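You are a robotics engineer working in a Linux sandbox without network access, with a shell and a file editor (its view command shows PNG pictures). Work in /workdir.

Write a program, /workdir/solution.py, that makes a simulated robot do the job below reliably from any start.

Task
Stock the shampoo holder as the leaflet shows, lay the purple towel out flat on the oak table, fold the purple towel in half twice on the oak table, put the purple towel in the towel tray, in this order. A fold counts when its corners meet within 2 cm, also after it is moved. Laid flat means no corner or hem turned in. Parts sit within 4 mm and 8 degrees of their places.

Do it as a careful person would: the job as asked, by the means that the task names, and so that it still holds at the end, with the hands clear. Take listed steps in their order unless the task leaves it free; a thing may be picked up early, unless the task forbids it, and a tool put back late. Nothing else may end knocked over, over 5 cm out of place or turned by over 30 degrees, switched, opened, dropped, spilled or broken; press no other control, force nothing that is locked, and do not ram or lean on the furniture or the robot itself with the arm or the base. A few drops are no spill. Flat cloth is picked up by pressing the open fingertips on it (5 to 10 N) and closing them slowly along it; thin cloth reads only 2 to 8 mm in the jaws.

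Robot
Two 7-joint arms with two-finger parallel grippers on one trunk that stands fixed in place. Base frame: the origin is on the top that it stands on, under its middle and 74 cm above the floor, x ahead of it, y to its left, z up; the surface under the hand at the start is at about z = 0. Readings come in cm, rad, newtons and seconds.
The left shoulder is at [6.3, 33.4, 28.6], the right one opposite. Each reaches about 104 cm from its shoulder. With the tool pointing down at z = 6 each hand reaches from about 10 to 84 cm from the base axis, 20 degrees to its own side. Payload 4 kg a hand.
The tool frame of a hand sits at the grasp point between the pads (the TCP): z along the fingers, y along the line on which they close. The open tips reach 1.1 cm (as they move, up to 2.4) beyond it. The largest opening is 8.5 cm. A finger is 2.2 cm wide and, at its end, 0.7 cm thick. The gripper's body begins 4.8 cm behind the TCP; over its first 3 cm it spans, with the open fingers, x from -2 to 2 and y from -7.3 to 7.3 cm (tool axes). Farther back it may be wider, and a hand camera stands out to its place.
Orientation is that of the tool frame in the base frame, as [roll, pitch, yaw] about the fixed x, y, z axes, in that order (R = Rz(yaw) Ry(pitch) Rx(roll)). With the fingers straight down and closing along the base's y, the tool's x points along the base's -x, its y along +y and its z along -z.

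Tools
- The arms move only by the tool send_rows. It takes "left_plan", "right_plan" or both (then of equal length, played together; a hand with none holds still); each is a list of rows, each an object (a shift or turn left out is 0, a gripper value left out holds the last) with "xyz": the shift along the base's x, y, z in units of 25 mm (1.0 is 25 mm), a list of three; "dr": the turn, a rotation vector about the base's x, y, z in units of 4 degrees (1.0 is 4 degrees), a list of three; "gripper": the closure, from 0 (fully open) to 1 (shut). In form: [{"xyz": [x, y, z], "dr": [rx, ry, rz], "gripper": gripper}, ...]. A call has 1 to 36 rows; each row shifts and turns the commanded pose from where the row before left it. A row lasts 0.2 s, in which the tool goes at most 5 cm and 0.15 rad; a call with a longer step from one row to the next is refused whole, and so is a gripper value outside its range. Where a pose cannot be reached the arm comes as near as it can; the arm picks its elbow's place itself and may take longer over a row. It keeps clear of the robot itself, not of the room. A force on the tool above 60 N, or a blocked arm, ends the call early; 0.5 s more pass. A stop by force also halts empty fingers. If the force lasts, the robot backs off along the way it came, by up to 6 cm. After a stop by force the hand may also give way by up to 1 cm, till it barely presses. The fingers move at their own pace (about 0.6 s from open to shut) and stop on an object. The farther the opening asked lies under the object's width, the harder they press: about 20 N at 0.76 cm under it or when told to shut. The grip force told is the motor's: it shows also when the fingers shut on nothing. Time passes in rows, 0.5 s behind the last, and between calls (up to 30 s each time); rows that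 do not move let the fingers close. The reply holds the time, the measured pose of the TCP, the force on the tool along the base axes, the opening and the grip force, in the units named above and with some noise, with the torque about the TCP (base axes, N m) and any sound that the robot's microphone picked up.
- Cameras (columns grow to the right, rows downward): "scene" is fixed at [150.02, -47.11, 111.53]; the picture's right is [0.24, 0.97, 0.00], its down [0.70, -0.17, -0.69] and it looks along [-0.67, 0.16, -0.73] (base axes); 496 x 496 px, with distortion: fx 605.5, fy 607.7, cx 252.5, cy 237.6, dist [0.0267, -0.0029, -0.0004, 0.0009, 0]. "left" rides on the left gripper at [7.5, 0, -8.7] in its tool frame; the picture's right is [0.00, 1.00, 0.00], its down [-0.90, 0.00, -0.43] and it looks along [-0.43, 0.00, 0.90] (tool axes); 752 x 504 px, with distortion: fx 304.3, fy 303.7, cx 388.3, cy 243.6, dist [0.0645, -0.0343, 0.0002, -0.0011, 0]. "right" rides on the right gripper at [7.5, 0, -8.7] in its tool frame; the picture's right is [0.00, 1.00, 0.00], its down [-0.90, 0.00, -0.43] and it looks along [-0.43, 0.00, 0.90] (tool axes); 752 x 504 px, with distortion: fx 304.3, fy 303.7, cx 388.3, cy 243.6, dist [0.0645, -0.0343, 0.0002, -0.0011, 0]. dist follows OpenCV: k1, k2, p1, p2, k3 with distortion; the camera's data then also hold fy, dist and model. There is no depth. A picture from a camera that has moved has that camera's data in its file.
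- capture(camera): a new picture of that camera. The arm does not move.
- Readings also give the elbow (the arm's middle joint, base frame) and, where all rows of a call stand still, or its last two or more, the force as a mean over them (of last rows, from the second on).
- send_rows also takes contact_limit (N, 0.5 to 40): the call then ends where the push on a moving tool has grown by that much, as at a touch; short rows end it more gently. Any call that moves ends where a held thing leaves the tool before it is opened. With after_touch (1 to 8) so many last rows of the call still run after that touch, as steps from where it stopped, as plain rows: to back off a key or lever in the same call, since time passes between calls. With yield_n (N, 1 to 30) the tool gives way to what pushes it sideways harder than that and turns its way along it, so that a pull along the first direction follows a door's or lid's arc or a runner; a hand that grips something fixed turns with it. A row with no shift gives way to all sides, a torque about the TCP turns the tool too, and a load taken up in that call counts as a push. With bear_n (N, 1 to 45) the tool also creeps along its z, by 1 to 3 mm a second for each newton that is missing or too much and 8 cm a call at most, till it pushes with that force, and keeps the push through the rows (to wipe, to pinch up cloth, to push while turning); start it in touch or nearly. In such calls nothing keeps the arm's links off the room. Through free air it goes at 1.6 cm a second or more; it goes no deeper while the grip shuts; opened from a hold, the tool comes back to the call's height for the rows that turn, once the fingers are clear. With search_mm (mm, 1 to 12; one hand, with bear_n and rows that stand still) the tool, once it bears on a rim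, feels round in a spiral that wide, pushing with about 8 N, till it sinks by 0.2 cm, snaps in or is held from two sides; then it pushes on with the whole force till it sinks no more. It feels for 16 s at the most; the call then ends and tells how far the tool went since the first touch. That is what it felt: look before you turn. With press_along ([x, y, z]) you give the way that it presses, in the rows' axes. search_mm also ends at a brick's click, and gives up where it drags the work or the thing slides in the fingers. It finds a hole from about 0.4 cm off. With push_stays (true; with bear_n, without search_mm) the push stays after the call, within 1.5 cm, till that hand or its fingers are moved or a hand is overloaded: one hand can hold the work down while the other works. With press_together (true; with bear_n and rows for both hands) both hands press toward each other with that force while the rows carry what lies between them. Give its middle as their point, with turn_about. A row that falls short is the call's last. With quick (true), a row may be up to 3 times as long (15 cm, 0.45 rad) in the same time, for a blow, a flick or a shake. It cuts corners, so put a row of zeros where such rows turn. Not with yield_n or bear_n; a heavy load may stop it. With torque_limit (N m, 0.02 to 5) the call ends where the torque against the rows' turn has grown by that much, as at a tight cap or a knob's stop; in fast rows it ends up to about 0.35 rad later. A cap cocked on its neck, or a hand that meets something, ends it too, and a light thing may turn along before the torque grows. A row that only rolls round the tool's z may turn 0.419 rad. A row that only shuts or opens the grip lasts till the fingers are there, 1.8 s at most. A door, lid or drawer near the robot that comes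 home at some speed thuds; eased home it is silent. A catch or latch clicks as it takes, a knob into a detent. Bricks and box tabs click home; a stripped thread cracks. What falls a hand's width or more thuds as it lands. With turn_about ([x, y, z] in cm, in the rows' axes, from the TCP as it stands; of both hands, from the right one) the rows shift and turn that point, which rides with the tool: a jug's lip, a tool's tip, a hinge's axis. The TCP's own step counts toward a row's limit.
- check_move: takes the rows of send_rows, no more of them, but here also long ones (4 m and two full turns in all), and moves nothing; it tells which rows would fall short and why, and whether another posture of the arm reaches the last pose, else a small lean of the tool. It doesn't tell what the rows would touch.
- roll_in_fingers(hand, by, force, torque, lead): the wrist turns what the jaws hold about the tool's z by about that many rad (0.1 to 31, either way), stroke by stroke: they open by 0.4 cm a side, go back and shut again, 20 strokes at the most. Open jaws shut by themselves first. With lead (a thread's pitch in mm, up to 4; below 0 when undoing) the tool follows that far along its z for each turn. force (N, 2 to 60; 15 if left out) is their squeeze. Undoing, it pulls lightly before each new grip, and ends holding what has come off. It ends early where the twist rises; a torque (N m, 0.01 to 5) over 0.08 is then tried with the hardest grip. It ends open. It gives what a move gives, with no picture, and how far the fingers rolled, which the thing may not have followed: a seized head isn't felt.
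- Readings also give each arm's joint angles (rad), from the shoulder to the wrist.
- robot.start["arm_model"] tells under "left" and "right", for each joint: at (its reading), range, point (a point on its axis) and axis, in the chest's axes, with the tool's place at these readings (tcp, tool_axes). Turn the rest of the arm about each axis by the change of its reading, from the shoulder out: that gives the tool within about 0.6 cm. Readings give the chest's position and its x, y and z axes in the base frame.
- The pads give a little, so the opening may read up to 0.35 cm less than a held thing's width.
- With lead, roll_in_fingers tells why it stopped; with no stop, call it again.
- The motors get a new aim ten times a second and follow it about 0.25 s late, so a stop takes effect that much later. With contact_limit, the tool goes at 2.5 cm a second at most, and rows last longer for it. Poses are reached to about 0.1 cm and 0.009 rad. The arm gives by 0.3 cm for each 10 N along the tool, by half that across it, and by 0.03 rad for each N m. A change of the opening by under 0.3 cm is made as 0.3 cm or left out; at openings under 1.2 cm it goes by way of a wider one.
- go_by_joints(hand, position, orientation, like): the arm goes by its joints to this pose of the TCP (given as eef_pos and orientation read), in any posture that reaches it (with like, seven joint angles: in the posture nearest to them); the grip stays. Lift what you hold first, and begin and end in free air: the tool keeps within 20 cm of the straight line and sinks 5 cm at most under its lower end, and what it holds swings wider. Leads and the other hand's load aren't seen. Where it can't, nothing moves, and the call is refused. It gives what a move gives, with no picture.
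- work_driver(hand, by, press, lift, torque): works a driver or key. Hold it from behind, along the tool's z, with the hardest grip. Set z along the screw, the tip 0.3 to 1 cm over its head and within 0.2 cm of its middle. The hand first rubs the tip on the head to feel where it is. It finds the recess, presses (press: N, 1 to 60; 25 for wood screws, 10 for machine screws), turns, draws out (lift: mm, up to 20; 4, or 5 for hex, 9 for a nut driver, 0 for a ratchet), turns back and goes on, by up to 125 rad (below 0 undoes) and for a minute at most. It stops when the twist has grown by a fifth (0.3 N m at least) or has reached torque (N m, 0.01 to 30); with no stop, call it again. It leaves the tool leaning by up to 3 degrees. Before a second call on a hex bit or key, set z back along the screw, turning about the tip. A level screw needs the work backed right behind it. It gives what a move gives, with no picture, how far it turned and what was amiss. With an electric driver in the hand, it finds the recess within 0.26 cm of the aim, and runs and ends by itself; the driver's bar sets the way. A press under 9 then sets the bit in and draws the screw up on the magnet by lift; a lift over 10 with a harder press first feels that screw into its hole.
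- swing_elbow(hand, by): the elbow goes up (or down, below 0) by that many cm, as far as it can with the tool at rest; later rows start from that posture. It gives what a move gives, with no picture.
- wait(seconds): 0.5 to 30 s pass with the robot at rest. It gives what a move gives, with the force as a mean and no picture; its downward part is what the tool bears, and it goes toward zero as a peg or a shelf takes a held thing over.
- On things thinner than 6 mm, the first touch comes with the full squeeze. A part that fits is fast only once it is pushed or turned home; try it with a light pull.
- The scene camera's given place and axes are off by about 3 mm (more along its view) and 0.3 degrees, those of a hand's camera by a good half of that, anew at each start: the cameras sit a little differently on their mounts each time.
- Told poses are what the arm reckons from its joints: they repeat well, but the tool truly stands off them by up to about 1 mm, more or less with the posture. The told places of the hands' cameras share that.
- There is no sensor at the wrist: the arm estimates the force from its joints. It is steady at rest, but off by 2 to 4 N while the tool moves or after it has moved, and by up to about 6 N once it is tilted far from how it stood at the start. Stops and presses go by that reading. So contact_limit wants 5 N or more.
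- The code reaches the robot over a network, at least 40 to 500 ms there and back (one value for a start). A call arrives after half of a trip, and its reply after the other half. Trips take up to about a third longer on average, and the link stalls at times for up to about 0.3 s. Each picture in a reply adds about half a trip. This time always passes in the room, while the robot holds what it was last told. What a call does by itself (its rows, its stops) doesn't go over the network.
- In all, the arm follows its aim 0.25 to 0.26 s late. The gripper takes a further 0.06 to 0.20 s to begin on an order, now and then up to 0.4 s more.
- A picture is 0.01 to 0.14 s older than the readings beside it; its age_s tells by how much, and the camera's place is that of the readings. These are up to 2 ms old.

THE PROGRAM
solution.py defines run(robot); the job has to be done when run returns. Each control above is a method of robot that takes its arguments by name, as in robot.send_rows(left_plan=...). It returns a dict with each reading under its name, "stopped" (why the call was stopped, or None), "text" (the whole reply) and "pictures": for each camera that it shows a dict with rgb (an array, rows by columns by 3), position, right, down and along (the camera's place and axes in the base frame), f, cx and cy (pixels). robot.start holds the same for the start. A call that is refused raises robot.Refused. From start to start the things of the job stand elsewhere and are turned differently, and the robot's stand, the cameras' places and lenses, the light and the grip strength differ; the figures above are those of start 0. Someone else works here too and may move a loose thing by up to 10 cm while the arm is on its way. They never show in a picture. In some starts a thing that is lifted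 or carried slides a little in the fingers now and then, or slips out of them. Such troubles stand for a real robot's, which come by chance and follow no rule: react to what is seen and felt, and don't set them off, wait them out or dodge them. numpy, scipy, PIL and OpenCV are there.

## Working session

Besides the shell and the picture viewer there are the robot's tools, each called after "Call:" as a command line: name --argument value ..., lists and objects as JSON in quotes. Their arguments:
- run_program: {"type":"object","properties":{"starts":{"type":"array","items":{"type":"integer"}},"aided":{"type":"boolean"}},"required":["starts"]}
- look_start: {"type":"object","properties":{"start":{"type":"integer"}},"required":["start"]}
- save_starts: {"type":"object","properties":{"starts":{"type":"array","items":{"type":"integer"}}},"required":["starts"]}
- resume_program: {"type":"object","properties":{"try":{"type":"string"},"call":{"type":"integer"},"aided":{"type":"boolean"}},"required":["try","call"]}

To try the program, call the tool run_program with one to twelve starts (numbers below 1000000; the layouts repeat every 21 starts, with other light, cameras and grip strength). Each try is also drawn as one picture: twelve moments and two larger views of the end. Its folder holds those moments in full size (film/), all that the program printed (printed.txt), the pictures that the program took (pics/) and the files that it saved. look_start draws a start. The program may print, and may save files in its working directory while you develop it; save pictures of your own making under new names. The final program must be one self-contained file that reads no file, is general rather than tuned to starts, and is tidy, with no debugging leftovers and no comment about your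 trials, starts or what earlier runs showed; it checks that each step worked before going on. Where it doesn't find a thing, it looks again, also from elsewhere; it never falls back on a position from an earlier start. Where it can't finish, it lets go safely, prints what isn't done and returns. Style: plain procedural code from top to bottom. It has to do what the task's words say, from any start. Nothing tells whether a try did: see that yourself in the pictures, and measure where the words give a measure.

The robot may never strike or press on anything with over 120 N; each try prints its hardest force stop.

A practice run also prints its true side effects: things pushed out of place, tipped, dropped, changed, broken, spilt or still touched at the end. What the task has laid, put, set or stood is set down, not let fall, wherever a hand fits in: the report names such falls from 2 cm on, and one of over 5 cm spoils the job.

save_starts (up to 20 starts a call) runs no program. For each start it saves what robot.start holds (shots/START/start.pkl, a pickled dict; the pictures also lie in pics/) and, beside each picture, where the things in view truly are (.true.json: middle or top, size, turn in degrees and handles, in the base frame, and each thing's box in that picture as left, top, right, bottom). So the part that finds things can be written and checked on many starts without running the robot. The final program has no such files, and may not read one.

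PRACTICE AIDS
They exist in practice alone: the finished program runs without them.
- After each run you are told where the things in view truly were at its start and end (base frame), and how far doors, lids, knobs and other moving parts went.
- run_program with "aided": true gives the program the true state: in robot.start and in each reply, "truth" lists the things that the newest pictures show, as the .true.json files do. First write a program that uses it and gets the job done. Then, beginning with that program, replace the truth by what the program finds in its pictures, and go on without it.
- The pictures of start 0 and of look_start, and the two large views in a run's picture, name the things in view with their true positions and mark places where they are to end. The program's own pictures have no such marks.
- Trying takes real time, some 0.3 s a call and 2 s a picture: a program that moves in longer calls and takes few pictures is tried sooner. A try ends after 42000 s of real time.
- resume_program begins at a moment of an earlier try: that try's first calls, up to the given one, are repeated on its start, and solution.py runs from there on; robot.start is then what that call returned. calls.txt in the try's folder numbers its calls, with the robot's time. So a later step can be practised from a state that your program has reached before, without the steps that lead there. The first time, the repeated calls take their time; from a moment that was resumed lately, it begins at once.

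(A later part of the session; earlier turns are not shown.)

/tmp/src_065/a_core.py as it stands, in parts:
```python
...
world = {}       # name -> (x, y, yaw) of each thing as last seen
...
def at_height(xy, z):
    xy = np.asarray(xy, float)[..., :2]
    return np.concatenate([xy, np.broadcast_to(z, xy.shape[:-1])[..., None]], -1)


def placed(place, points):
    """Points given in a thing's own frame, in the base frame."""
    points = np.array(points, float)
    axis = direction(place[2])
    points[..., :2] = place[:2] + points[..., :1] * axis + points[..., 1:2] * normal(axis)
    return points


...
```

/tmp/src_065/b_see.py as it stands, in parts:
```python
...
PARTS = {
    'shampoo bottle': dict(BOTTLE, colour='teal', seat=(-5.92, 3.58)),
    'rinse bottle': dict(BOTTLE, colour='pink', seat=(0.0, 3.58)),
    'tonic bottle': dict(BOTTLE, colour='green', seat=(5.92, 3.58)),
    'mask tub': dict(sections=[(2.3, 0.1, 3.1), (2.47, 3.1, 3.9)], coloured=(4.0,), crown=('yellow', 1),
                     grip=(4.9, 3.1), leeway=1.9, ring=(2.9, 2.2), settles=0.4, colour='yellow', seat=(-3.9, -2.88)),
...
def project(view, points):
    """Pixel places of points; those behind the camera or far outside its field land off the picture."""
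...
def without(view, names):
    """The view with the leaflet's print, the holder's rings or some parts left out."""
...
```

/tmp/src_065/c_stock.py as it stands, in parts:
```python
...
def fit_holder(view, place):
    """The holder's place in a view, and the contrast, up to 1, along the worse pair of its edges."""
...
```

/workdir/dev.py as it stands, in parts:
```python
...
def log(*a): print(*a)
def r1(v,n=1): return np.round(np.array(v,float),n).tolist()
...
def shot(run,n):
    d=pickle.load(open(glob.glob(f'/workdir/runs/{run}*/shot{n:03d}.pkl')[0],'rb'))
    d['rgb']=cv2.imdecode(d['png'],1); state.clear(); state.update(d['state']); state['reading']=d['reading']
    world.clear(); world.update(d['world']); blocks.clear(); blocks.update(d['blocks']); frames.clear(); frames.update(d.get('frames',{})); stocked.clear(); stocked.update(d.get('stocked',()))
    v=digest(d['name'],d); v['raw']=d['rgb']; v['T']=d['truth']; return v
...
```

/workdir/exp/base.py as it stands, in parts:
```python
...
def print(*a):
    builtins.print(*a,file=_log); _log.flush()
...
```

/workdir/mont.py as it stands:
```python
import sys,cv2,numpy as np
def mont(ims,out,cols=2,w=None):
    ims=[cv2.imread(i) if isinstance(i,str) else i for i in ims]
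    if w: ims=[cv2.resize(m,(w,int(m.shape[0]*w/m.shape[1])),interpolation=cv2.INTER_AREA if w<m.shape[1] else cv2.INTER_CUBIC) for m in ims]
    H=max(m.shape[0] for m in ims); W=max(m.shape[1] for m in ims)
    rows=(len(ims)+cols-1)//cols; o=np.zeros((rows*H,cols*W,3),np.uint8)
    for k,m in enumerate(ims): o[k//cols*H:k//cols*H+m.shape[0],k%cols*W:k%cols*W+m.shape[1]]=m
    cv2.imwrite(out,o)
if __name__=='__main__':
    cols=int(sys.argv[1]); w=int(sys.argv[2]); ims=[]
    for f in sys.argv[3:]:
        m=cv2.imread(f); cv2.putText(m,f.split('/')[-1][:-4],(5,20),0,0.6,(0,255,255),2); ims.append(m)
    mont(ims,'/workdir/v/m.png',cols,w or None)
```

```bash
cd /workdir; cat src/b_see.py
```

```text
# ---------------------------------------------------------------- the things of the job

TABLE, TRAY, LEAFLET, HOLDER = (119.0, 73.5), (20.0, 29.0), (42.0, 19.3), (17.4, 13.8)
LEAFLET_TOP = (-4.3, 26.5)
PLATE = 0.8

# In the leaflet's order. Sections are (radius, bottom, top), and the crown is the one best seen from above.
# A grip is (width, height), and may be lower by the leeway. A ring is (outer radius, top).
# A part settles upright from the given lean. Seats are in the holder's frame, which has its label at -y.
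BOTTLE = dict(sections=[(1.85, 0.2, 8.1), (1.37, 8.1, 11.2)], coloured=(2.5, 5.0, 8.0), crown=('pale', 1),
              grip=(3.75, 6.8), leeway=4.0, ring=(2.4, 3.0), settles=0.05)
PARTS = {
    'shampoo bottle': dict(BOTTLE, colour='teal', seat=(-5.92, 3.58)),
    'rinse bottle': dict(BOTTLE, colour='pink', seat=(0.0, 3.58)),
    'tonic bottle': dict(BOTTLE, colour='green', seat=(5.92, 3.58)),
    'mask tub': dict(sections=[(2.3, 0.1, 3.1), (2.47, 3.1, 3.9)], coloured=(4.0,), crown=('yellow', 1),
                     grip=(4.9, 3.1), leeway=1.9, ring=(2.9, 2.2), settles=0.4, colour='yellow', seat=(-3.9, -2.88)),
    'scalp brush': dict(sections=[(2.55, 0.74, 1.34), (1.45, 1.34, 4.44)], coloured=(2.0, 4.0), crown=('orange', 0),
                        grip=(3.0, 3.7), leeway=0.8, ring=(3.05, 2.2), settles=0.5, colour='orange', seat=(3.9, -2.88)),
}
# Range of hue in degrees and least saturation, in the plane of log(red / green) and log(blue / green).
COLOURS = {'teal': (150, 215, 0.35), 'pink': (-8, 36, 0.25), 'green': (-140, -102, 0.5),
           'yellow': (-101, -80, 0.45), 'orange': (-80, -30, 0.68), 'purple': (31, 90, 0.15)}
SURVEY = [(0.8, 44, 44, -0.55), (0.2, 50, 44, -0.55), (-0.45, 50, 44, -0.55), (-0.45, 46, 38, 0.0), (0.3, 46, 38, 0.0)]
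SLIDE = np.eye(6)[:2]
CELL = 0.5
GRID = np.stack(np.meshgrid(np.arange(-50, 110, CELL), np.arange(-100, 100, CELL)), -1)


# ---------------------------------------------------------------- pictures

def ramp(value, middle, width):
    return np.clip(0.5 + (value - middle) / width, 0, 1).astype(np.float32)


def project(view, points):
    """Pixel places of points; those behind the camera or far outside its field land off the picture."""
    x, y, z = np.moveaxis((points - view['position']) @ view['axes'].T, -1, 0)
    x, y = x / np.maximum(z, 1e-3), y / np.maximum(z, 1e-3)
    far = (x * x + y * y > 2.4) | (z < 1)
    x, y = np.where(far, 0, x), np.where(far, 0, y)
    k1, k2, p1, p2, k3 = view['dist']
    r = x * x + y * y
    gain = 1 + r * (k1 + r * (k2 + r * k3))
    column = view['f'] * (x * gain + 2 * p1 * x * y + p2 * (r + 2 * x * x)) + view['cx']
    row = view['fy'] * (y * gain + p1 * (r + 2 * y * y) + 2 * p2 * x * y) + view['cy']
    return np.where(far[..., None], -50.0, np.stack([column, row], -1))


def sample(view, layer, points):
    """A layer's values where the points show in the view, and whether they show there."""
    pixels = np.moveaxis(project(view, points)[..., ::-1], -1, 0)
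    return [ndimage.map_coordinates(view[name], pixels, order=order) for name, order in ((layer, 1), ('usable', 0))]


def blank_out(view, points):
    """Marks the convex outline of some points as unusable."""
    local = (points - view['position']) @ view['axes'].T
    pixels = local[:, :2] / np.maximum(local[:, 2:], 0.3) * view['f'] * 1.015 + (view['cx'], view['cy'])
    cv2.fillConvexPoly(view['usable'], cv2.convexHull(np.clip(pixels, -9999, 9999).astype(np.int32)), 0)


def digest(camera, picture):
    """A picture as a view: the camera's data and one layer, from 0 to 1, for each kind of surface."""
    view = {key: picture[key] for key in ('f', 'cx', 'cy')}
    view.update(camera=camera, fy=picture.get('fy', picture['f']), dist=picture.get('dist', np.zeros(5)),
                axes=np.array([picture[key] for key in ('right', 'down', 'along')], float))
    view['position'] = np.array(picture['position'], float) + state.get(('mount', camera), np.zeros(3)) @ view['axes']
    rgb = cv2.GaussianBlur(np.asarray(picture['rgb'], np.float32), (0, 0), 0.7) + 6
    red, blue = np.log(rgb[..., 0] / rgb[..., 1]), np.log(rgb[..., 2] / rgb[..., 1])
    light = rgb.max(-1)
    wood = (red > 0.05) & (red < 0.5) & (blue < -0.27) & (blue > -0.6) & (light > 90)
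    oak_red, oak_blue, oak_light = [np.median(x[wood]) for x in (red, blue, light)] if wood.sum() > 500 else (0.23, -0.38, 190)
    red = red - np.clip(oak_red + 0.6 * oak_blue, -0.05, 0.12)
    hue, saturation = np.degrees(np.arctan2(blue, red)), np.hypot(red, blue)
    for name, (low, high, least) in COLOURS.items():
        off = abs((hue - (low + high) / 2 + 180) % 360 - 180)
        view[name] = ramp(-off, (low - high) / 2, 8) * ramp(saturation, least, 0.3 * least) * ramp(light, 35, 20)
    view['cloth'] = np.maximum(view['purple'], ramp(-light, -45, 10) * ramp(blue + 0.4 * red, 0.1, 0.2))
    view['dark'] = ramp(-light, -0.55 * oak_light, 0.3 * oak_light) * ramp(-saturation, -0.4, 0.15) * ramp(blue, 0.5 * oak_blue, 0.15)
    view['pale'] = ramp(light, 0.5 * oak_light, 0.2 * oak_light) * ramp(-saturation, -0.18, 0.08)
    view['oak'] = (ramp(-blue, -0.62 * oak_blue, 0.08) * ramp(red, 0.0, 0.06) * ramp(light, 0.35 * oak_light, 20)
                   * (1 - view['yellow']) * (1 - view['orange']))
    view['thing'] = 1 - view['oak']
    view['light'], view['rgb'] = light / oak_light, rgb
    view['edge'] = np.sqrt(sum(slope ** 2 for slope in np.gradient(np.sqrt(rgb), axis=(0, 1))).sum(-1))
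    view['usable'] = np.ones(light.shape, np.float32)
    if camera in HANDS:
        (position, rotation), width = pose(camera), opening(camera)
        tip = fingertip(width) + 0.2
        finger = [(x * across, y, z) for x in (-1, 1) for across, z, sides in
                  ((1.3, tip, (width / 2 - 0.2, width / 2 + 1.0)), (1.7, tip - 4, (width / 2 - 0.3, width / 2 + 2.4)),
                   (2.3, -5.5, (1.0, 7.8))) for y in sides]
        palm = [(x, y, z) for x in (-2.3, 2.3) for y in (-9, 9) for z in (-4.7, -9)]
        for corners in (np.array(finger), np.array(finger) * (1, -1, 1), np.array(palm)):
            blank_out(view, position + corners @ rotation.T)
    return view


def without(view, names):
    """The view with the leaflet's print, the holder's rings or some parts left out."""
    view = dict(view, usable=view['usable'].copy())
    for name in names:
        if name == 'leaflet':
            blank_out(view, placed(world[name], leaflet_card()))
        for x, y, _, _, _, radius, top in blocks.get(name, []):
            if radius > 0:
                rim = (x, y) + (radius + 0.15) * direction(np.linspace(0, 2 * np.pi, 16, endpoint=False))
                blank_out(view, np.vstack([at_height(rim, 0.0), at_height(rim, top + 0.2)]))
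    return view


def look(camera):
    return digest(camera, call('capture', camera=camera)['pictures'][camera])


def from_above(views, layer, height=0.0):
    """A layer on the map's grid: its mean and its greatest value over the views, and where any of them sees."""
    values, seen = np.moveaxis([sample(view, layer, at_height(GRID, height)) for view in views], 1, 0)
    return (values * seen).sum(0) / np.maximum(seen.sum(0), 1), (values * seen).max(0), seen.max(0)


def within(place, size, points=GRID):
    """How far each point lies inside a rectangle."""
    offset, axis = points[..., :2] - place[:2], direction(place[2])
    return np.minimum(size[0] / 2 - abs(offset @ axis), size[1] / 2 - abs(offset @ normal(axis)))


def find_rectangle(inside, around, size, border=3.0):
    """The place of the rectangle that best covers one map and is bordered by another, and its score up to 1."""
    side = int(np.hypot(*GRID.shape[:2]))
    core, inner, outer = [tuple(2 * int((extent / 2 + more) / CELL) + 1 for extent in size) for more in (-border, 0, border)]

    def band(image, small, large):
        return (np.prod(large) * cv2.blur(image, large) - np.prod(small) * cv2.blur(image, small)) / (np.prod(large) - np.prod(small))

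    best = (-np.inf, None)
    for yaw in np.radians(np.arange(0, 180, 3)):
        axes = np.array([direction(yaw), normal(direction(yaw))]).T
        mapping = np.c_[axes, np.array(GRID.shape[1::-1]) / 2 - axes @ (side / 2, side / 2)]
        first, second = [cv2.warpAffine(image.astype(np.float32), mapping, (side, side), flags=cv2.WARP_INVERSE_MAP)
                         for image in (inside, around)]
        score = (cv2.blur(first, inner) + band(first, core, inner) + 2 * band(second, inner, outer)) / 4
        _, top, _, cell = cv2.minMaxLoc(score)
        if top > best[0]:
            best = (top, np.r_[GRID[0, 0] + CELL * (mapping @ (*cell, 1)), yaw])
    return best[1], best[0]


def polygon_outline(corners, spacing=1.0):
    """The outline of a flat polygon: from any eye, its points, their tangents and their outward directions."""
    points, tangents = [], []
    for start, end in zip(corners, np.roll(corners, -1, 0)):
        shares = np.linspace(0.08, 0.92, int(length(end - start) / spacing))[:, None]
        points.append(start + shares * (end - start))
        tangents.append(np.tile(unit(end - start), (len(shares), 1)))
    points, tangents = np.concatenate(points), np.concatenate(tangents)
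    return lambda eye: (points, tangents, points - corners.mean(0))


def in_sections(points, sections, margin):
    """Which points lie in a stack of cylinders along z, grown by a margin."""
    across, along = length(points[..., :2]), points[..., 2]
    return np.any([(across < radius + margin) & (along > bottom - margin) & (along < top + margin)
                   for radius, bottom, top in sections], 0)


def round_outline(sections):
    """The outline of such a stack, which depends on the eye."""
    def outline(eye):
        pieces = []
        for radius, bottom, top in sections:
            graze = np.arccos(min(radius / length(eye[:2]), 1.0))
            angles = np.linspace(-np.pi, np.pi, 48, endpoint=False)
            near_end, far_end = (top, bottom) if eye[2] > (top + bottom) / 2 else (bottom, top)
            heights = np.where((abs(angles) < graze) & ((eye[2] > top) | (eye[2] < bottom)), far_end, near_end)
            flank = np.arange(bottom, top, 0.3) if graze > 0.3 else np.zeros(0)
            radial = direction(bearing(eye) + np.r_[angles, [graze] * len(flank), [-graze] * len(flank)])
            points = at_height(radius * radial, np.r_[heights, flank, flank])
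            tangents = np.vstack([at_height(normal(radial[:len(angles)]), 0.0), np.tile(UP, (2 * len(flank), 1))])
            pieces.append((points, tangents, points - (top + bottom) / 2 * UP))
        points, tangents, outward = map(np.concatenate, zip(*pieces))
        rays = eye + (points - eye) * np.linspace(0.5, 1.6, 220)[:, None, None]
        free = ~in_sections(rays, sections, -0.03).any(0)
        return points[free], tangents[free], outward[free]
    return outline


def fit_outline(views, layer, frame, outline, freedoms, coarse, fine):
    """Moves a frame (origin, rotation) till the thing's outline lies where the layer falls off.

    Freedoms are the allowed motions, each a shift and a turn. Returns the frame and the mean fall, up to 1."""
    (origin, rotation), quality = frame, 0.0
    for band in np.geomspace(coarse, fine, 10):
        steps, found = np.linspace(-band, band, 21), []
        for view in views:
            points, tangents, outward = (part @ rotation.T for part in outline((view['position'] - origin) @ rotation))
            across = unit(np.cross(origin + points - view['position'], tangents))
            across *= np.sign((across * outward).sum(1, keepdims=True))
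            probes = origin + points + steps[:, None, None] * across
            values, seen = sample(view, layer, probes)
            falls = np.maximum(values[:-2] - values[2:], 0) ** 2 if band > 0.33 else sample(view, 'edge', probes[1:-1])[0] ** 4
            offsets = steps[1:-1] @ falls / (falls.sum(0) + 1e-12)
            strength = np.maximum(values[:7].mean(0) - values[-7:].mean(0), 0)
            motion = np.c_[across, np.cross(points, across)] @ freedoms.T
            found.append(np.c_[offsets, strength, length(points), motion][seen.min(0) > 0])
        found = np.concatenate(found)
        if len(found) < 10:
            return frame, 0.0
        offsets, strength, motion, change = found[:, 0], found[:, 1], found[:, 3:], np.zeros(len(freedoms))
        damping = 0.02 * np.diag(length(freedoms[:, :3]) ** 2 + (found[:, 2].mean() * length(freedoms[:, 3:])) ** 2)
        for scale in (1.0, 0.5, 0.25, 0.25):
            weights = strength / (1 + ((offsets - motion @ change) / (scale * band)) ** 2) ** 2
            change = np.linalg.solve(motion.T * weights @ motion + damping, motion.T * weights @ offsets)
        twist = change @ freedoms
        origin, rotation = origin + twist[:3], turned(twist[3:]) @ rotation
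        quality = max(quality, strength.mean()) if band < 2.2 * fine else 0.0
    return (origin, rotation), quality


def fit_place(views, layer, place, corners, coarse, fine):
    """The same for a flat polygon on a thing that can slide and turn on the table."""
    frame = at_height(place, 0.0), turned(place[2] * UP)
    outline = polygon_outline(corners, np.ptp(corners[:, 0]) / 40)
    (origin, rotation), quality = fit_outline(views, layer, frame, outline, np.eye(6)[[0, 1, 5]], coarse, fine)
    return np.r_[origin[:2], bearing(rotation[:, 0])], quality


# ---------------------------------------------------------------- finding the things

def note(name, place):
    """Records where a thing stands and the room that it takes."""
    place = world[name] = np.array(place, float)

    def box(centre, size, top):
        return (*placed(place, centre), place[2], size[0] / 2, size[1] / 2, 0, top)

    if name == 'holder':
        blocks[name] = [box((0, 0), HOLDER, PLATE)] + [(*seat(part), 0, 0, 0, *PARTS[part]['ring']) for part in PARTS]
        for part in stocked:
            note_part(part, upright(seat(part), PLATE))
    elif name == 'tray':
        rims = [box((side * (TRAY[0] / 2 - 0.3), 0), (0.6, TRAY[1]), 2.2) for side in (-1, 1)]
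        blocks[name] = rims + [box((0, side * (TRAY[1] / 2 - 0.3)), (TRAY[0], 0.6), 2.2) for side in (-1, 1)]
    elif name == 'leaflet':
        fronts = np.linspace(LEAFLET[1] / 2, LEAFLET_TOP[0], 9)[:-1]
        tops = np.linspace(0, LEAFLET_TOP[1], 9)[1:]
        blocks[name] = [box((0, (front - 6.0) / 2), (LEAFLET[0], front + 6.0), top) for front, top in zip(fronts, tops)]
        blocks[name].append(box((0, 0), LEAFLET, 2.0))


def note_part(name, frame):
    frames[name] = frame
    origin, axis = frame[0], frame[1][:, 2]
    sine = length(axis[:2])
    blocks[name] = [(*(origin + (bottom + top) / 2 * axis)[:2], bearing(axis), sine * (top - bottom) / 2, 0, radius + 0.1,
                     origin[2] + max(bottom * axis[2], top * axis[2]) + sine * radius + 0.3)
                    for radius, bottom, top in PARTS[name]['sections']]


def seat(name):
    return placed(world['holder'], PARTS[name]['seat'])


def upright(place, height=0.0):
    return at_height(place, height), np.eye(3)


def leaflet_card():
    x, foot, (back, top) = LEAFLET[0] / 2, LEAFLET[1] / 2, LEAFLET_TOP
    return np.array([(x, foot, 0), (-x, foot, 0), (-x, back, top), (x, back, top)])


def bare_and_covered(views):
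    """Maps of where the table shows, and of where something other than the towel stands on it."""
    on_table = within(world['table'], TABLE) > 0
    bare = from_above(views, 'oak')[1] * on_table
    return bare, (1 - bare) * on_table * (1 - from_above(views, 'purple')[0])


def find_tray(views):
    bare, covered = bare_and_covered(views)
    tray, score = find_rectangle(covered * from_above(views, 'pale')[0], bare, TRAY)
    log('tray score', r1(score, 2))
    if score < 0.55:
        raise Trouble('the tray was not found')
    note('tray', fit_place(views, 'thing', tray, at_height(rectangle(TRAY), 2.2), 2.5, 1.0)[0])


def find_furniture(views):
    """Finds table, tray, leaflet and holder."""
    oak = from_above(views, 'oak')[0]
    table, _ = find_rectangle(oak, 1 - oak, TABLE)
    note('table', fit_place(views[:-1], 'oak', table, at_height(rectangle(TABLE), 0.0), 3.0, 1.0)[0])
    find_tray(views)
    bare, covered = bare_and_covered(views)
    covered = covered * (within(world['tray'], TRAY) < -1)
    leaflet, leaflet_score = find_rectangle(covered, bare, LEAFLET)
    guesses = [(*placed(leaflet, (shift, 0)), leaflet[2] + flip) for shift in (-5, 0, 5) for flip in (0, np.pi)]
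    fits = [fit_place(views, 'thing', guess, leaflet_card(), 4.0, 1.2) for guess in guesses]
    leaflet = max(fits, key=lambda fit: fit[1])[0]
    covered = covered * (within(leaflet, LEAFLET) < -1)
    holder, holder_score = find_rectangle(covered * from_above(views, 'dark')[0], bare, HOLDER, 2.0)
    log('scores', r1([leaflet_score, holder_score], 2))
    if min(leaflet_score, holder_score) < 0.55:
        raise Trouble('the leaflet or the holder was not found')
    note('leaflet', leaflet)
    note('holder', fit_place(views, 'dark', holder, at_height(rectangle(HOLDER), PLATE), 1.5, 0.8)[0])


def fit_part(views, name, frame, freedoms, coarse=1.5):
    """Fits a part's frame, at its foot with z along its axis, to the views."""
    views = [dict(without(view, ['leaflet']), own=np.maximum(view[PARTS[name]['colour']], view['pale'])) for view in views]
    return fit_outline(views, 'own', frame, round_outline(PARTS[name]['sections']), freedoms, coarse, 0.2)


def fit_crown(view, name, frame):
    """Where exactly an upright part stands, from a view straight down on it."""
    layer, section = PARTS[name]['crown']
    return fit_outline([view], layer, frame, round_outline([PARTS[name]['sections'][section]]), SLIDE, 0.7, 0.2)


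def spot_part(views, name):
    """The place on the table over which the views agree best on a part's colour, and that agreement."""
    part, views = PARTS[name], [without(view, ['leaflet']) for view in views]
    on_table, score = within(world['table'], TABLE) > -2, np.zeros(GRID.shape[:2])
    points = np.array([at_height(GRID[on_table], height) for height in part['coloured']])
    values, seen = np.moveaxis([sample(view, part['colour'], points) for view in views], 1, 0)
    score[on_table] = (values * seen).sum((0, 1)) / (seen.sum((0, 1)) + 0.5 * len(points))
    score = ndimage.uniform_filter(score, 5)
    return GRID[np.unravel_index(score.argmax(), score.shape)], score.max()


def tour(scatter=0.0):
    """Views of the whole table from both hands and from the fixed camera."""
    views, shift = [], random.normal(0, scatter)
    for hand in ('right', 'left'):
        for azimuth, radius, height, tilt in SURVEY:
            try:
                travel(hand, overhead(hand, azimuth + shift, radius, height, tilt), OPEN)
                views.append(look(hand))
            except Trouble:
                draw_back()
        park(hand)
    return views + [look('scene')]


def survey():
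    """Looks the table over, from other places too if need be, and notes where everything stands."""
    for hand in HANDS:
        straighten(hand, overhead(hand, *SURVEY[0]))
    for scatter in (0.0, 0.2, 0.2, 0.3):
        with suppress(Trouble):
            views = tour(scatter)
            find_furniture(views)
            spot_towel(views)
            for name in PARTS:
                place, score = spot_part(views, name)
                log('spot', name, r1(place), r1(score, 2))
                note_part(name, fit_part(views, name, upright(place), SLIDE)[0])
                if score < 0.25:
                    lost.add(name)
            return
    raise Trouble('the things of the job were not all found')


def hand_near(place):
    """The hand that is best placed to look at a place; the other one gets out of the way."""
    away = {hand: length(place[:2] - SHOULDER[hand][:2]) for hand in HANDS}
    hand = min(HANDS, key=lambda hand: abs(away[hand] - 45) + 2 * max(away[hand] - 68, 0) - 8 * (('mount', hand) in state))
    park(other(hand))
    return hand


def viewpoint(hand, target, height, headings=HEADINGS, tilts=(-0.25, -0.45, -0.05, -0.65)):
    """A free pose, near to the present one, with the hand's camera at a height straight above a point."""
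    angles = np.array([(heading, tilt) for tilt in tilts for heading in headings])
    rotations = np.array([tool(*pair) for pair in angles])
    positions = at_height(target, height) - rotations @ CAMERA
    room = np.minimum(slack(hand, positions, rotations), clearance(hand, (positions, rotations), OPEN) - 2)
    twists = posture(hand, positions, rotations)[4] - posture(hand, *pose(hand))[4]
    best = np.argmax(3 * np.minimum(room, 1.0) - 0.3 * abs(twists) - 2 * abs(angles[:, 1] - tilts[0]))
    return (positions[best], rotations[best]) if room[best] > 0 else None


def look_down(hand, target, height, **choices):
    """A view from straight above a point, taken from higher up or nearer by if need be."""
    inward = unit(SHOULDER[hand][:2] - target[:2])
    for shift, rise in ((0, 0), (0, 6), (5, 0), (0, 14), (10, 6), (-8, 10), (20, 14)):
        goal = viewpoint(hand, target[:2] + shift * inward, height + rise, **choices)
        if goal is not None:
            travel(hand, goal, OPEN)
            return look(hand)
    raise Trouble('no viewpoint is within reach')


def look_over(target, across):
    """A view from high above a point, with the picture's short side along a given direction if that can be reached."""
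    hand, headings = hand_near(target), across + np.array([0, 0.15, -0.15]) + np.array([[0], [np.pi]])
    for choices in (dict(headings=headings.ravel(), tilts=(-0.17, -0.3, 0.0)), {}):
        with suppress(Trouble):
            return look_down(hand, target, 43, **choices)
    park(hand)
    return look_down(other(hand), target, 43)
```

```bash
cd /workdir; grep -v "shot\|elbow" runs/065_start229/log.txt | cut -c1-200 | head -70
```

```text
[49] tray score 0.95
[49] scores [0.77, 0.91]
[49] spot shampoo bottle [75.5, -16.5] 0.65
[49] spot rinse bottle [74.0, -28.0] 0.67
[49] spot tonic bottle [67.5, 0.0] 0.6
[49] spot mask tub [70.0, -39.0] 0.88
[49] spot scalp brush [86.0, -23.0] 0.79
[49] plan shampoo bottle right 9.1 [65.7, -25.5, 0.8] [0.29, -0.08, -0.96] [0.26, 0.15, -0.96]
[59] holder [59.99, -21.5, 3.09] 0.5 [60.0, -21.4, 1.5] 177.0
[69] holder [60.0, -21.59, 3.09] 0.51 [60.0, -21.4, 1.5] 177.0
[87] TROUBLE the holder was not seen well None
[93] plan shampoo bottle right 10.2 [65.7, -25.5, 0.8] [0.38, -0.22, -0.9] [0.31, 0.31, -0.9]
[98] holder [59.98, -21.5, 3.09] 0.5 [60.0, -21.4, 1.5] 177.0
[108] holder [59.98, -21.51, 3.09] 0.51 [60.0, -21.4, 1.5] 177.0
[123] TROUBLE the holder was not seen well None
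[130] plan shampoo bottle right 12.6 [65.7, -25.4, 0.8] [0.29, -0.08, -0.96] [0.26, 0.15, -0.96]
[134] holder [59.99, -21.52, 3.09] 0.5 [60.0, -21.4, 1.5] 177.0
[144] holder [60.1, -21.48, 3.09] 0.51 [60.0, -21.4, 1.5] 177.0
[159] TROUBLE the holder was not seen well None
[166] plan shampoo bottle right 11.8 [65.8, -25.4, 0.8] [0.48, -0.48, -0.73] [0.18, -0.66, -0.73]
[170] holder [60.04, -21.51, 3.09] 0.5 [60.0, -21.4, 1.5] 177.0
[181] holder [60.01, -21.49, 3.09] 0.51 [60.0, -21.4, 1.5] 177.0
[198] TROUBLE the holder was not seen well None
[204] plan shampoo bottle right 10.4 [65.7, -25.4, 0.8] [0.38, -0.22, -0.9] [-0.0, -0.43, -0.9]
[208] holder [59.95, -21.54, 3.09] 0.5 [60.0, -21.4, 1.5] 177.0
[219] holder [60.01, -21.5, 3.09] 0.51 [60.0, -21.4, 1.5] 177.0
[235] TROUBLE the holder was not seen well None
[241] plan shampoo bottle right 11.3 [65.8, -25.4, 0.8] [0.38, -0.22, -0.9] [0.31, 0.31, -0.9]
[246] holder [59.99, -21.52, 3.09] 0.5 [60.0, -21.4, 1.5] 177.0
[257] holder [59.99, -21.45, 3.08] 0.49 [60.0, -21.4, 1.5] 177.0
[273] calib right [59.94, -21.5, 0.02, -0.06, 0.24] 0.017
[273] label [2.57, 0.9]
[275] holder [59.93, -21.5, 3.08] 0.57 [60.0, -21.4, 1.5] 177.0
[286] holder [59.94, -21.49, 3.09] 0.53 [60.0, -21.4, 1.5] 177.0
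[288] nadir [75.91, -16.38, 0.0] 0.96 [[76.0, -16.2, 5.8], ('tilt', 0), ('foot_top_z', [0.0, 11.5])]
[288] plan shampoo bottle right 14.3 [65.7, -25.4, 0.8] [0.21, 0.21, -0.96] [0.26, 0.15, -0.96]
[301] pre [-0.09, -0.06, 0.0] 0.74 [[76.0, -16.2, 5.8], ('tilt', 0), ('foot_top_z', [0.0, 11.5])]
[307] grip 3.67 ([0.05, 0.0, 2.13], [[76.1, -16.3, 5.8], ('tilt', 0), ('foot_top_z', [0.0, 11.5])])
[313] slide [-0.01, -0.04, -0.0] [-1.89, -1.91]
[313] hover ([0.03, 0.02, 2.24], [[65.9, -25.2, 10.7], ('tilt', 0), ('foot_top_z', [5.0, 16.5])]) [0.29, -0.01, 2.26] [65.65, -25.4, 0.8] [65.72, -25.28]
[319]    > 181 stopped in row 16 (right hand): the force on the tool changed by as much as was asked; the commanded pose now lies on the row's line, as far along as the tool got
[319] down [65.58, -25.45, 0.81] [-0.1, 0.5, -1.3] ([0.08, 0.06, 2.13], [[65.7, -25.3, 6.6], ('tilt', 0), ('foot_top_z', [0.8, 12.3])])
[322] left [[65.7, -25.3, 6.6], ('tilt', 0), ('foot_top_z', [0.8, 12.3])] [65.72, -25.28]
[322] plan rinse bottle right 12.5 [59.7, -25.1, 0.8] [0.14, -0.04, -0.99] [0.15, -0.0, -0.99]
[324] holder [59.91, -21.47, 3.08] 0.62 [60.0, -21.4, 1.5] 177.0
[324] check shampoo bottle 0.19 0.97
[327] nadir [74.3, -27.18, 0.0] 1.0 [[74.4, -27.2, 5.8], ('tilt', 0), ('foot_top_z', [0.0, 11.5])]
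[327] plan rinse bottle right 12.5 [59.7, -25.0, 0.8] [0.14, -0.04, -0.99] [0.15, -0.0, -0.99]
[331] pre [-0.03, -0.01, 0.0] 0.93 [[74.4, -27.2, 5.8], ('tilt', 0), ('foot_top_z', [0.0, 11.5])]
[338] grip 3.64 ([-0.11, -0.06, 2.25], [[74.4, -27.2, 5.8], ('tilt', 0), ('foot_top_z', [0.0, 11.5])])
[345] slide [-0.02, -0.0, 0.0] [-1.88, -1.88]
[345] hover ([-0.1, 0.02, 2.25], [[59.8, -25.1, 10.8], ('tilt', 0), ('foot_top_z', [5.0, 16.5])]) [-0.23, 0.0, 2.43] [59.7, -25.05, 0.8] [59.81, -24.98]
[351]    > 201 stopped in row 15 (right hand): the force on the tool changed by as much as was asked; the commanded pose now lies on the row's line, as far along as the tool got
[351] down [59.78, -25.01, 0.79] [-1.9, 0.0, -1.3] ([-0.18, 0.0, 2.23], [[59.8, -25.0, 6.6], ('tilt', 0), ('foot_top_z', [0.8, 12.3])])
[354] left [[59.8, -25.0, 6.6], ('tilt', 0), ('foot_top_z', [0.8, 12.3])] [59.81, -24.98]
[354] plan tonic bottle right 12.0 [53.8, -24.7, 0.8] [0.13, 0.07, -0.99] [0.15, -0.0, -0.99]
[356] holder [59.93, -21.49, 3.08] 0.54 [60.0, -21.4, 1.5] 177.0
[366] holder [59.93, -21.48, 3.08] 0.54 [60.0, -21.4, 1.5] 177.0
[366] check rinse bottle 0.09 1.0
[366] check shampoo bottle 0.14 0.96
[368] nadir [67.84, 0.1, 0.0] 1.0 [[67.9, 0.2, 5.8], ('tilt', 0), ('foot_top_z', [0.0, 11.5])]
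[368] plan tonic bottle right 12.1 [53.8, -24.7, 0.8] [0.13, 0.07, -0.99] [0.15, -0.0, -0.99]
[370] pre [-0.07, -0.02, 0.0] 0.7 [[67.9, 0.2, 5.8], ('tilt', 0), ('foot_top_z', [0.0, 11.5])]
[376] grip 3.64 ([0.04, -0.05, 2.26], [[67.9, 0.2, 5.8], ('tilt', 0), ('foot_top_z', [0.0, 11.5])])
[385] slide [0.05, 0.08, -0.0] [-1.65, -1.78]
[385] hover ([0.01, -0.03, 2.51], [[53.9, -24.7, 10.5], ('tilt', 0), ('foot_top_z', [4.8, 16.3])]) [-0.09, -0.0, 2.44] [53.81, -24.71, 0.8] [53.9, -24.67]
[389]    > 229 stopped in row 7 (right hand): the force on the tool changed by as much as was asked; the commanded pose now lies on the row's line, as far along as the tool got
[389] down [53.77, -24.68, 2.86] [0.6, 0.1, -1.9] ([0.05, -0.01, 2.52], [[53.9, -24.7, 8.4], ('tilt', 0), ('foot_top_z', [2.7, 14.2])])
[408]    > 231 the right tool went since the first touch: [-0.61, -0.62, 0.03]
[408] SEARCH [53.45, -25.27, 1.05] [9.3, -0.2, 5.9] ([0.05, 0.01, 2.52], [[53.4, -25.3, 6.6], ('tilt', 2), ('foot_top_z', [0.8, 12.4])])
```

```bash
cd /workdir; grep "shot" runs/065_start229/log.txt | sed -n 11,22p; cat sh.py; python3 sh.py 3 600 065_start229:12,16,17,18,19,20
```

```text
[49]    shot 11 scene call 27
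[59]    shot 12 right call 29
[61]    shot 13 right call 31
[64]    shot 14 right call 33
[66]    shot 15 right call 35
[69]    shot 16 right call 37
[74]    shot 17 right call 39
[76]    shot 18 right call 41
[81]    shot 19 right call 44
[87]    shot 20 right call 47
[98]    shot 21 right call 51
[99]    shot 22 right call 53
# sh.py cols w run:shot ...
import sys,pickle,glob,cv2
from mont import mont
ims=[]
for a in sys.argv[3:]:
    r,ns=a.split(':')
    for n in ns.split(','):
        d=pickle.load(open(glob.glob(f'/workdir/runs/{r}/shot{int(n):03d}.pkl')[0],'rb')); m=cv2.imdecode(d['png'],1)[...,::-1].copy()
        cv2.putText(m,f"{r[-3:]}:{n} {d['name']} t{d['reading']['clock']:.0f}",(5,25),0,0.9,(0,255,255),2); ims.append(m)
mont(ims,'/workdir/v/m.png',int(sys.argv[1]),int(sys.argv[2]) or None)
```

View /workdir/v/m.png

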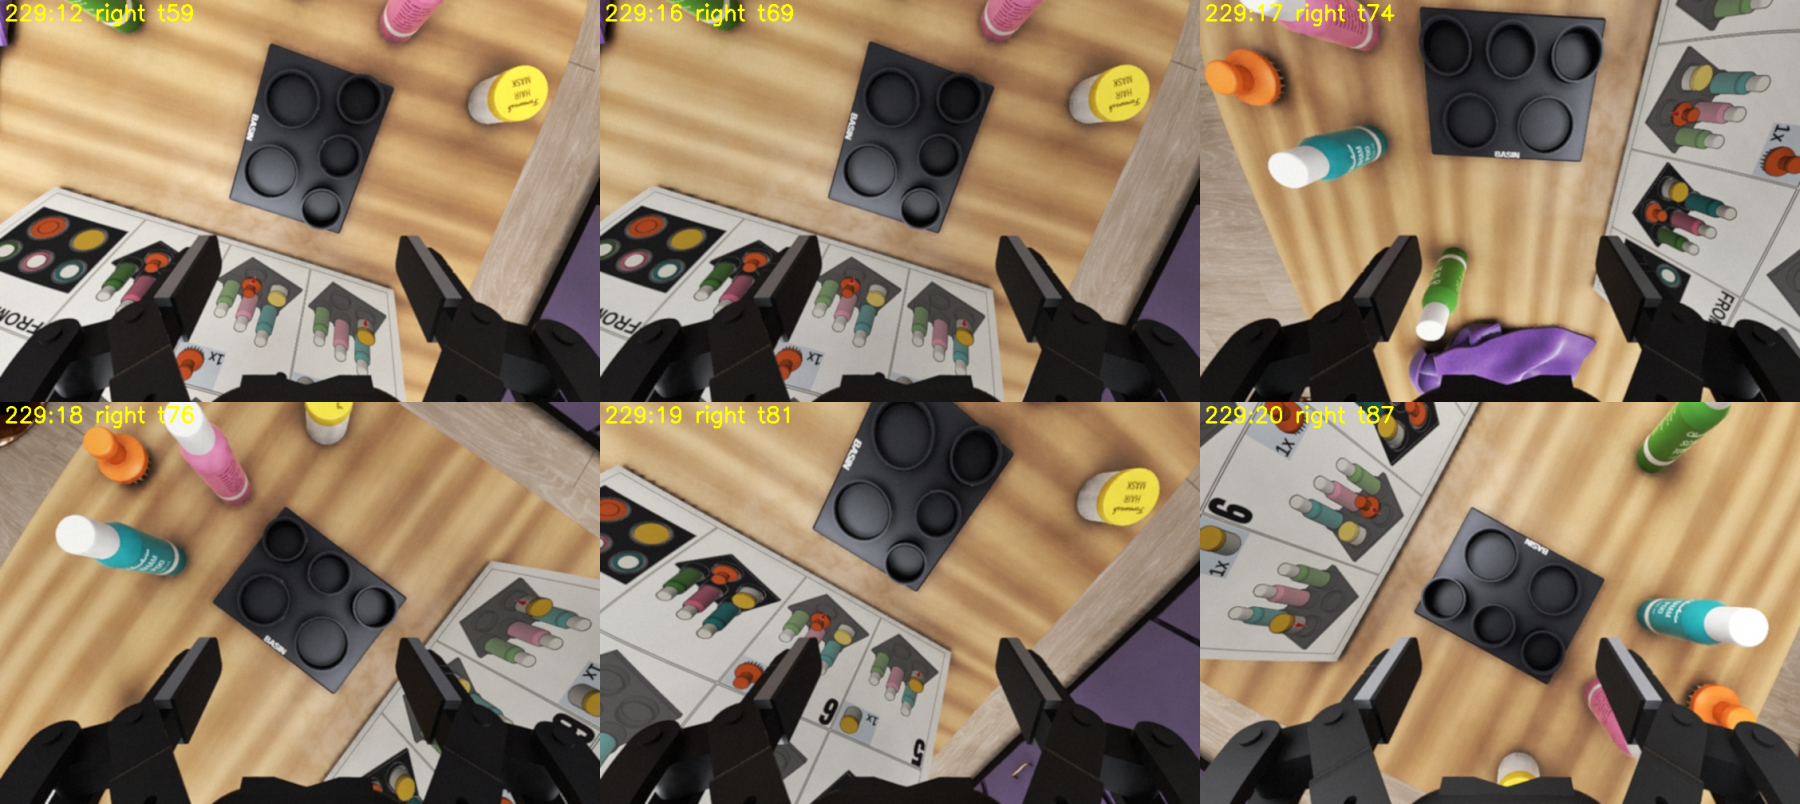

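```bash
cd /workdir; cat dev.py; cat > t_229.py <<'E'
from dev import *
import dev
S=dev.S if hasattr(dev,'S') else None
E
grep -n "def shot" -A16 dev.py | head -40; ls *.py | tr '\n' ' '
```

```text
import pickle,glob,sys,time
import os
_src=''.join(open('/workdir/src/'+f).read() for f in sorted(os.listdir('/workdir/src')) if f[0] in 'abcde' and f.endswith('.py'))
exec(_src)
from mont import mont
def log(*a): print(*a)
def r1(v,n=1): return np.round(np.array(v,float),n).tolist()
TN={'shampoo bottle':'small shampoo bottle','rinse bottle':'small rinse bottle','tonic bottle':'scalp tonic bottle','mask tub':'small mask tub','scalp brush':'scalp brush'}
def shot(run,n):
    d=pickle.load(open(glob.glob(f'/workdir/runs/{run}*/shot{n:03d}.pkl')[0],'rb'))
    d['rgb']=cv2.imdecode(d['png'],1); state.clear(); state.update(d['state']); state['reading']=d['reading']
    world.clear(); world.update(d['world']); blocks.clear(); blocks.update(d['blocks']); frames.clear(); frames.update(d.get('frames',{})); stocked.clear(); stocked.update(d.get('stocked',()))
    v=digest(d['name'],d); v['raw']=d['rgb']; v['T']=d['truth']; return v
def show(v,pts=(),crop=None,scale=1,col=(0,0,255)):
    im=cv2.resize(v['raw'][...,::-1],None,fx=scale,fy=scale,interpolation=cv2.INTER_CUBIC)
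    for p in project(v,np.array(pts)) if len(pts) else []: cv2.circle(im,tuple(np.round((p+0.5)*scale-0.5).astype(int).tolist()),1,col,-1)
    if crop is not None:
        c=project(v,np.array(crop[0],float))*scale; h=crop[1]*scale
        im=cv2.getRectSubPix(im,(2*h,2*h),(float(c[0]),float(c[1])))
    return im
def tt(): return None
9:def shot(run,n):
10-    d=pickle.load(open(glob.glob(f'/workdir/runs/{run}*/shot{n:03d}.pkl')[0],'rb'))
11-    d['rgb']=cv2.imdecode(d['png'],1); state.clear(); state.update(d['state']); state['reading']=d['reading']
12-    world.clear(); world.update(d['world']); blocks.clear(); blocks.update(d['blocks']); frames.clear(); frames.update(d.get('frames',{})); stocked.clear(); stocked.update(d.get('stocked',()))
13-    v=digest(d['name'],d); v['raw']=d['rgb']; v['T']=d['truth']; return v
14-def show(v,pts=(),crop=None,scale=1,col=(0,0,255)):
15-    im=cv2.resize(v['raw'][...,::-1],None,fx=scale,fy=scale,interpolation=cv2.INTER_CUBIC)
16-    for p in project(v,np.array(pts)) if len(pts) else []: cv2.circle(im,tuple(np.round((p+0.5)*scale-0.5).astype(int).tolist()),1,col,-1)
17-    if crop is not None:
18-        c=project(v,np.array(crop[0],float))*scale; h=crop[1]*scale
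19-        im=cv2.getRectSubPix(im,(2*h,2*h),(float(c[0]),float(c[1])))
20-    return im
21-def tt(): return None
ca.py carry.py carry2.py cb.py cc.py cev.py cfit.py colstat.py crop.py cshow.py ctab.py cv.py dev.py f1all.py fa.py fb.py fit4.py fit5.py fit6.py fit7.py flat.py fm.py fold.py fold1.py la.py lib0.py maps.py mock.py mont.py pa.py pairs.py ra.py res.py seq.py sh.py solution.py strokes.py sv.py t_194.py t_229.py t_carry.py t_col.py t_core.py t_cr.py t_crease.py t_dim.py t_dim2.py t_dim3.py t_dir.py t_elb.py t_eye.py t_f.py t_f2.py t_fin.py t_h.py t_hand.py t_hold.py t_hold2.py t_hold3.py t_k4.py t_k9.py t_leaf.py t_lean.py t_ly.py t_nad.py t_or.py t_pl.py t_pl2.py t_see.py t_see2.py t_slide.py t_sp.py t_sv.py t_sv2.py t_tr.py t_tw.py t_tw2.py t_tw3.py t_v.py tab.py trayp.py tw.py worlds.py 
```

```bash
cd /workdir; cat > t_229.py <<'E'
from dev import *
ims=[]
for n in (16,17,19,20):
    v=shot('065_start229',n)
    p=world['holder']
    print(n, fit_holder(v,p))
    c=project(v,at_height(p,0.8)); 
    rgb=v['rgb']; red,blue=np.log(rgb[...,0]/rgb[...,1]),np.log(rgb[...,2]/rgb[...,1])
    for pt in [(8.3,0),(8.3,5),(8.3,-5),(-8.3,0),(0,6.5),(9.3,0),(-9.3,0),(0,7.5)]:
        q=project(v,at_height(placed(p,pt),0.8)).round().astype(int)
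        if 0<=q[1]<504: print('  ',pt,rgb[q[1],q[0]].round(),r1([red[q[1],q[0]],blue[q[1],q[0]],v['light'][q[1],q[0]],v['dark'][q[1],q[0]]],2))
    u=without(v,['leaflet','holder']+list(PARTS))
    for im in (v['raw'][...,::-1],np.dstack([v['dark']*255,v['dark']*255,u['usable']*128+v['dark']*127]).astype(np.uint8)):
        ims.append(cv2.getRectSubPix(im,(330,330),(float(c[0]),float(c[1]))))
mont(ims,'v/m.png',4,400)
E
python3 t_229.py
```

```text
16 (array([ 60.0037191 , -21.58512898,   3.09060793]), np.float64(0.5101302128244677))
   (8.3, 0) [125. 127. 134.] [-0.02, 0.05, 0.71, 0.0]
   (8.3, 5) [22. 22. 26.] [0.02, 0.15, 0.14, 1.0]
   (8.3, -5) [132. 134. 142.] [-0.02, 0.06, 0.75, 0.0]
   (-8.3, 0) [46. 48. 53.] [-0.03, 0.1, 0.28, 1.0]
   (0, 6.5) [48. 47. 52.] [0.01, 0.1, 0.28, 1.0]
   (9.3, 0) [186. 160. 133.] [0.15, -0.18, 0.98, 0.0]
   (-9.3, 0) [147. 109.  80.] [0.3, -0.31, 0.78, 0.0]
   (0, 7.5) [157. 121.  88.] [0.26, -0.32, 0.83, 0.0]
17 (array([ 59.97977653, -22.284867  ,   3.08631185]), np.float64(0.2078262586146593))
   (8.3, 0) [123. 125. 134.] [-0.02, 0.07, 0.69, 0.02]
   (8.3, 5) [16. 16. 19.] [-0.01, 0.12, 0.1, 1.0]
   (8.3, -5) [135. 137. 145.] [-0.01, 0.06, 0.75, 0.0]
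   (-8.3, 0) [49. 49. 53.] [-0.01, 0.08, 0.27, 1.0]
   (0, 6.5) [50. 52. 55.] [-0.02, 0.07, 0.29, 1.0]
   (9.3, 0) [189. 162. 134.] [0.15, -0.19, 0.98, 0.0]
   (-9.3, 0) [148. 110.  82.] [0.3, -0.29, 0.77, 0.0]
   (0, 7.5) [175. 137.  98.] [0.24, -0.33, 0.9, 0.0]
19 (array([ 60.06631567, -21.50234856,   3.08416237]), np.float64(0.23668030423352554))
   (8.3, 0) [124. 126. 135.] [-0.01, 0.07, 0.72, 0.0]
   (8.3, 5) [36. 37. 41.] [-0.03, 0.09, 0.22, 1.0]
   (8.3, -5) [133. 135. 143.] [-0.01, 0.06, 0.76, 0.0]
   (-8.3, 0) [50. 51. 55.] [-0.01, 0.08, 0.29, 1.0]
   (0, 6.5) [47. 49. 52.] [-0.02, 0.07, 0.28, 1.0]
   (9.3, 0) [192. 166. 137.] [0.15, -0.19, 1.02, 0.0]
   (0, 7.5) [164. 128.  92.] [0.25, -0.33, 0.87, 0.0]
20 (array([ 59.99489067, -21.59201118,   3.09028957]), np.float64(0.5074972161091864))
   (8.3, 0) [135. 138. 146.] [-0.02, 0.06, 0.72, 0.0]
   (8.3, 5) [12. 12. 14.] [-0.03, 0.13, 0.07, 1.0]
   (8.3, -5) [135. 136. 145.] [-0.01, 0.06, 0.71, 0.0]
   (-8.3, 0) [53. 54. 57.] [-0.01, 0.05, 0.28, 1.0]
   (0, 6.5) [52. 54. 57.] [-0.03, 0.06, 0.28, 1.0]
   (9.3, 0) [211. 184. 155.] [0.13, -0.17, 1.04, 0.0]
   (-9.3, 0) [169. 127.  92.] [0.28, -0.32, 0.83, 0.0]
   (0, 7.5) [172. 134.  97.] [0.25, -0.32, 0.85, 0.0]
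```

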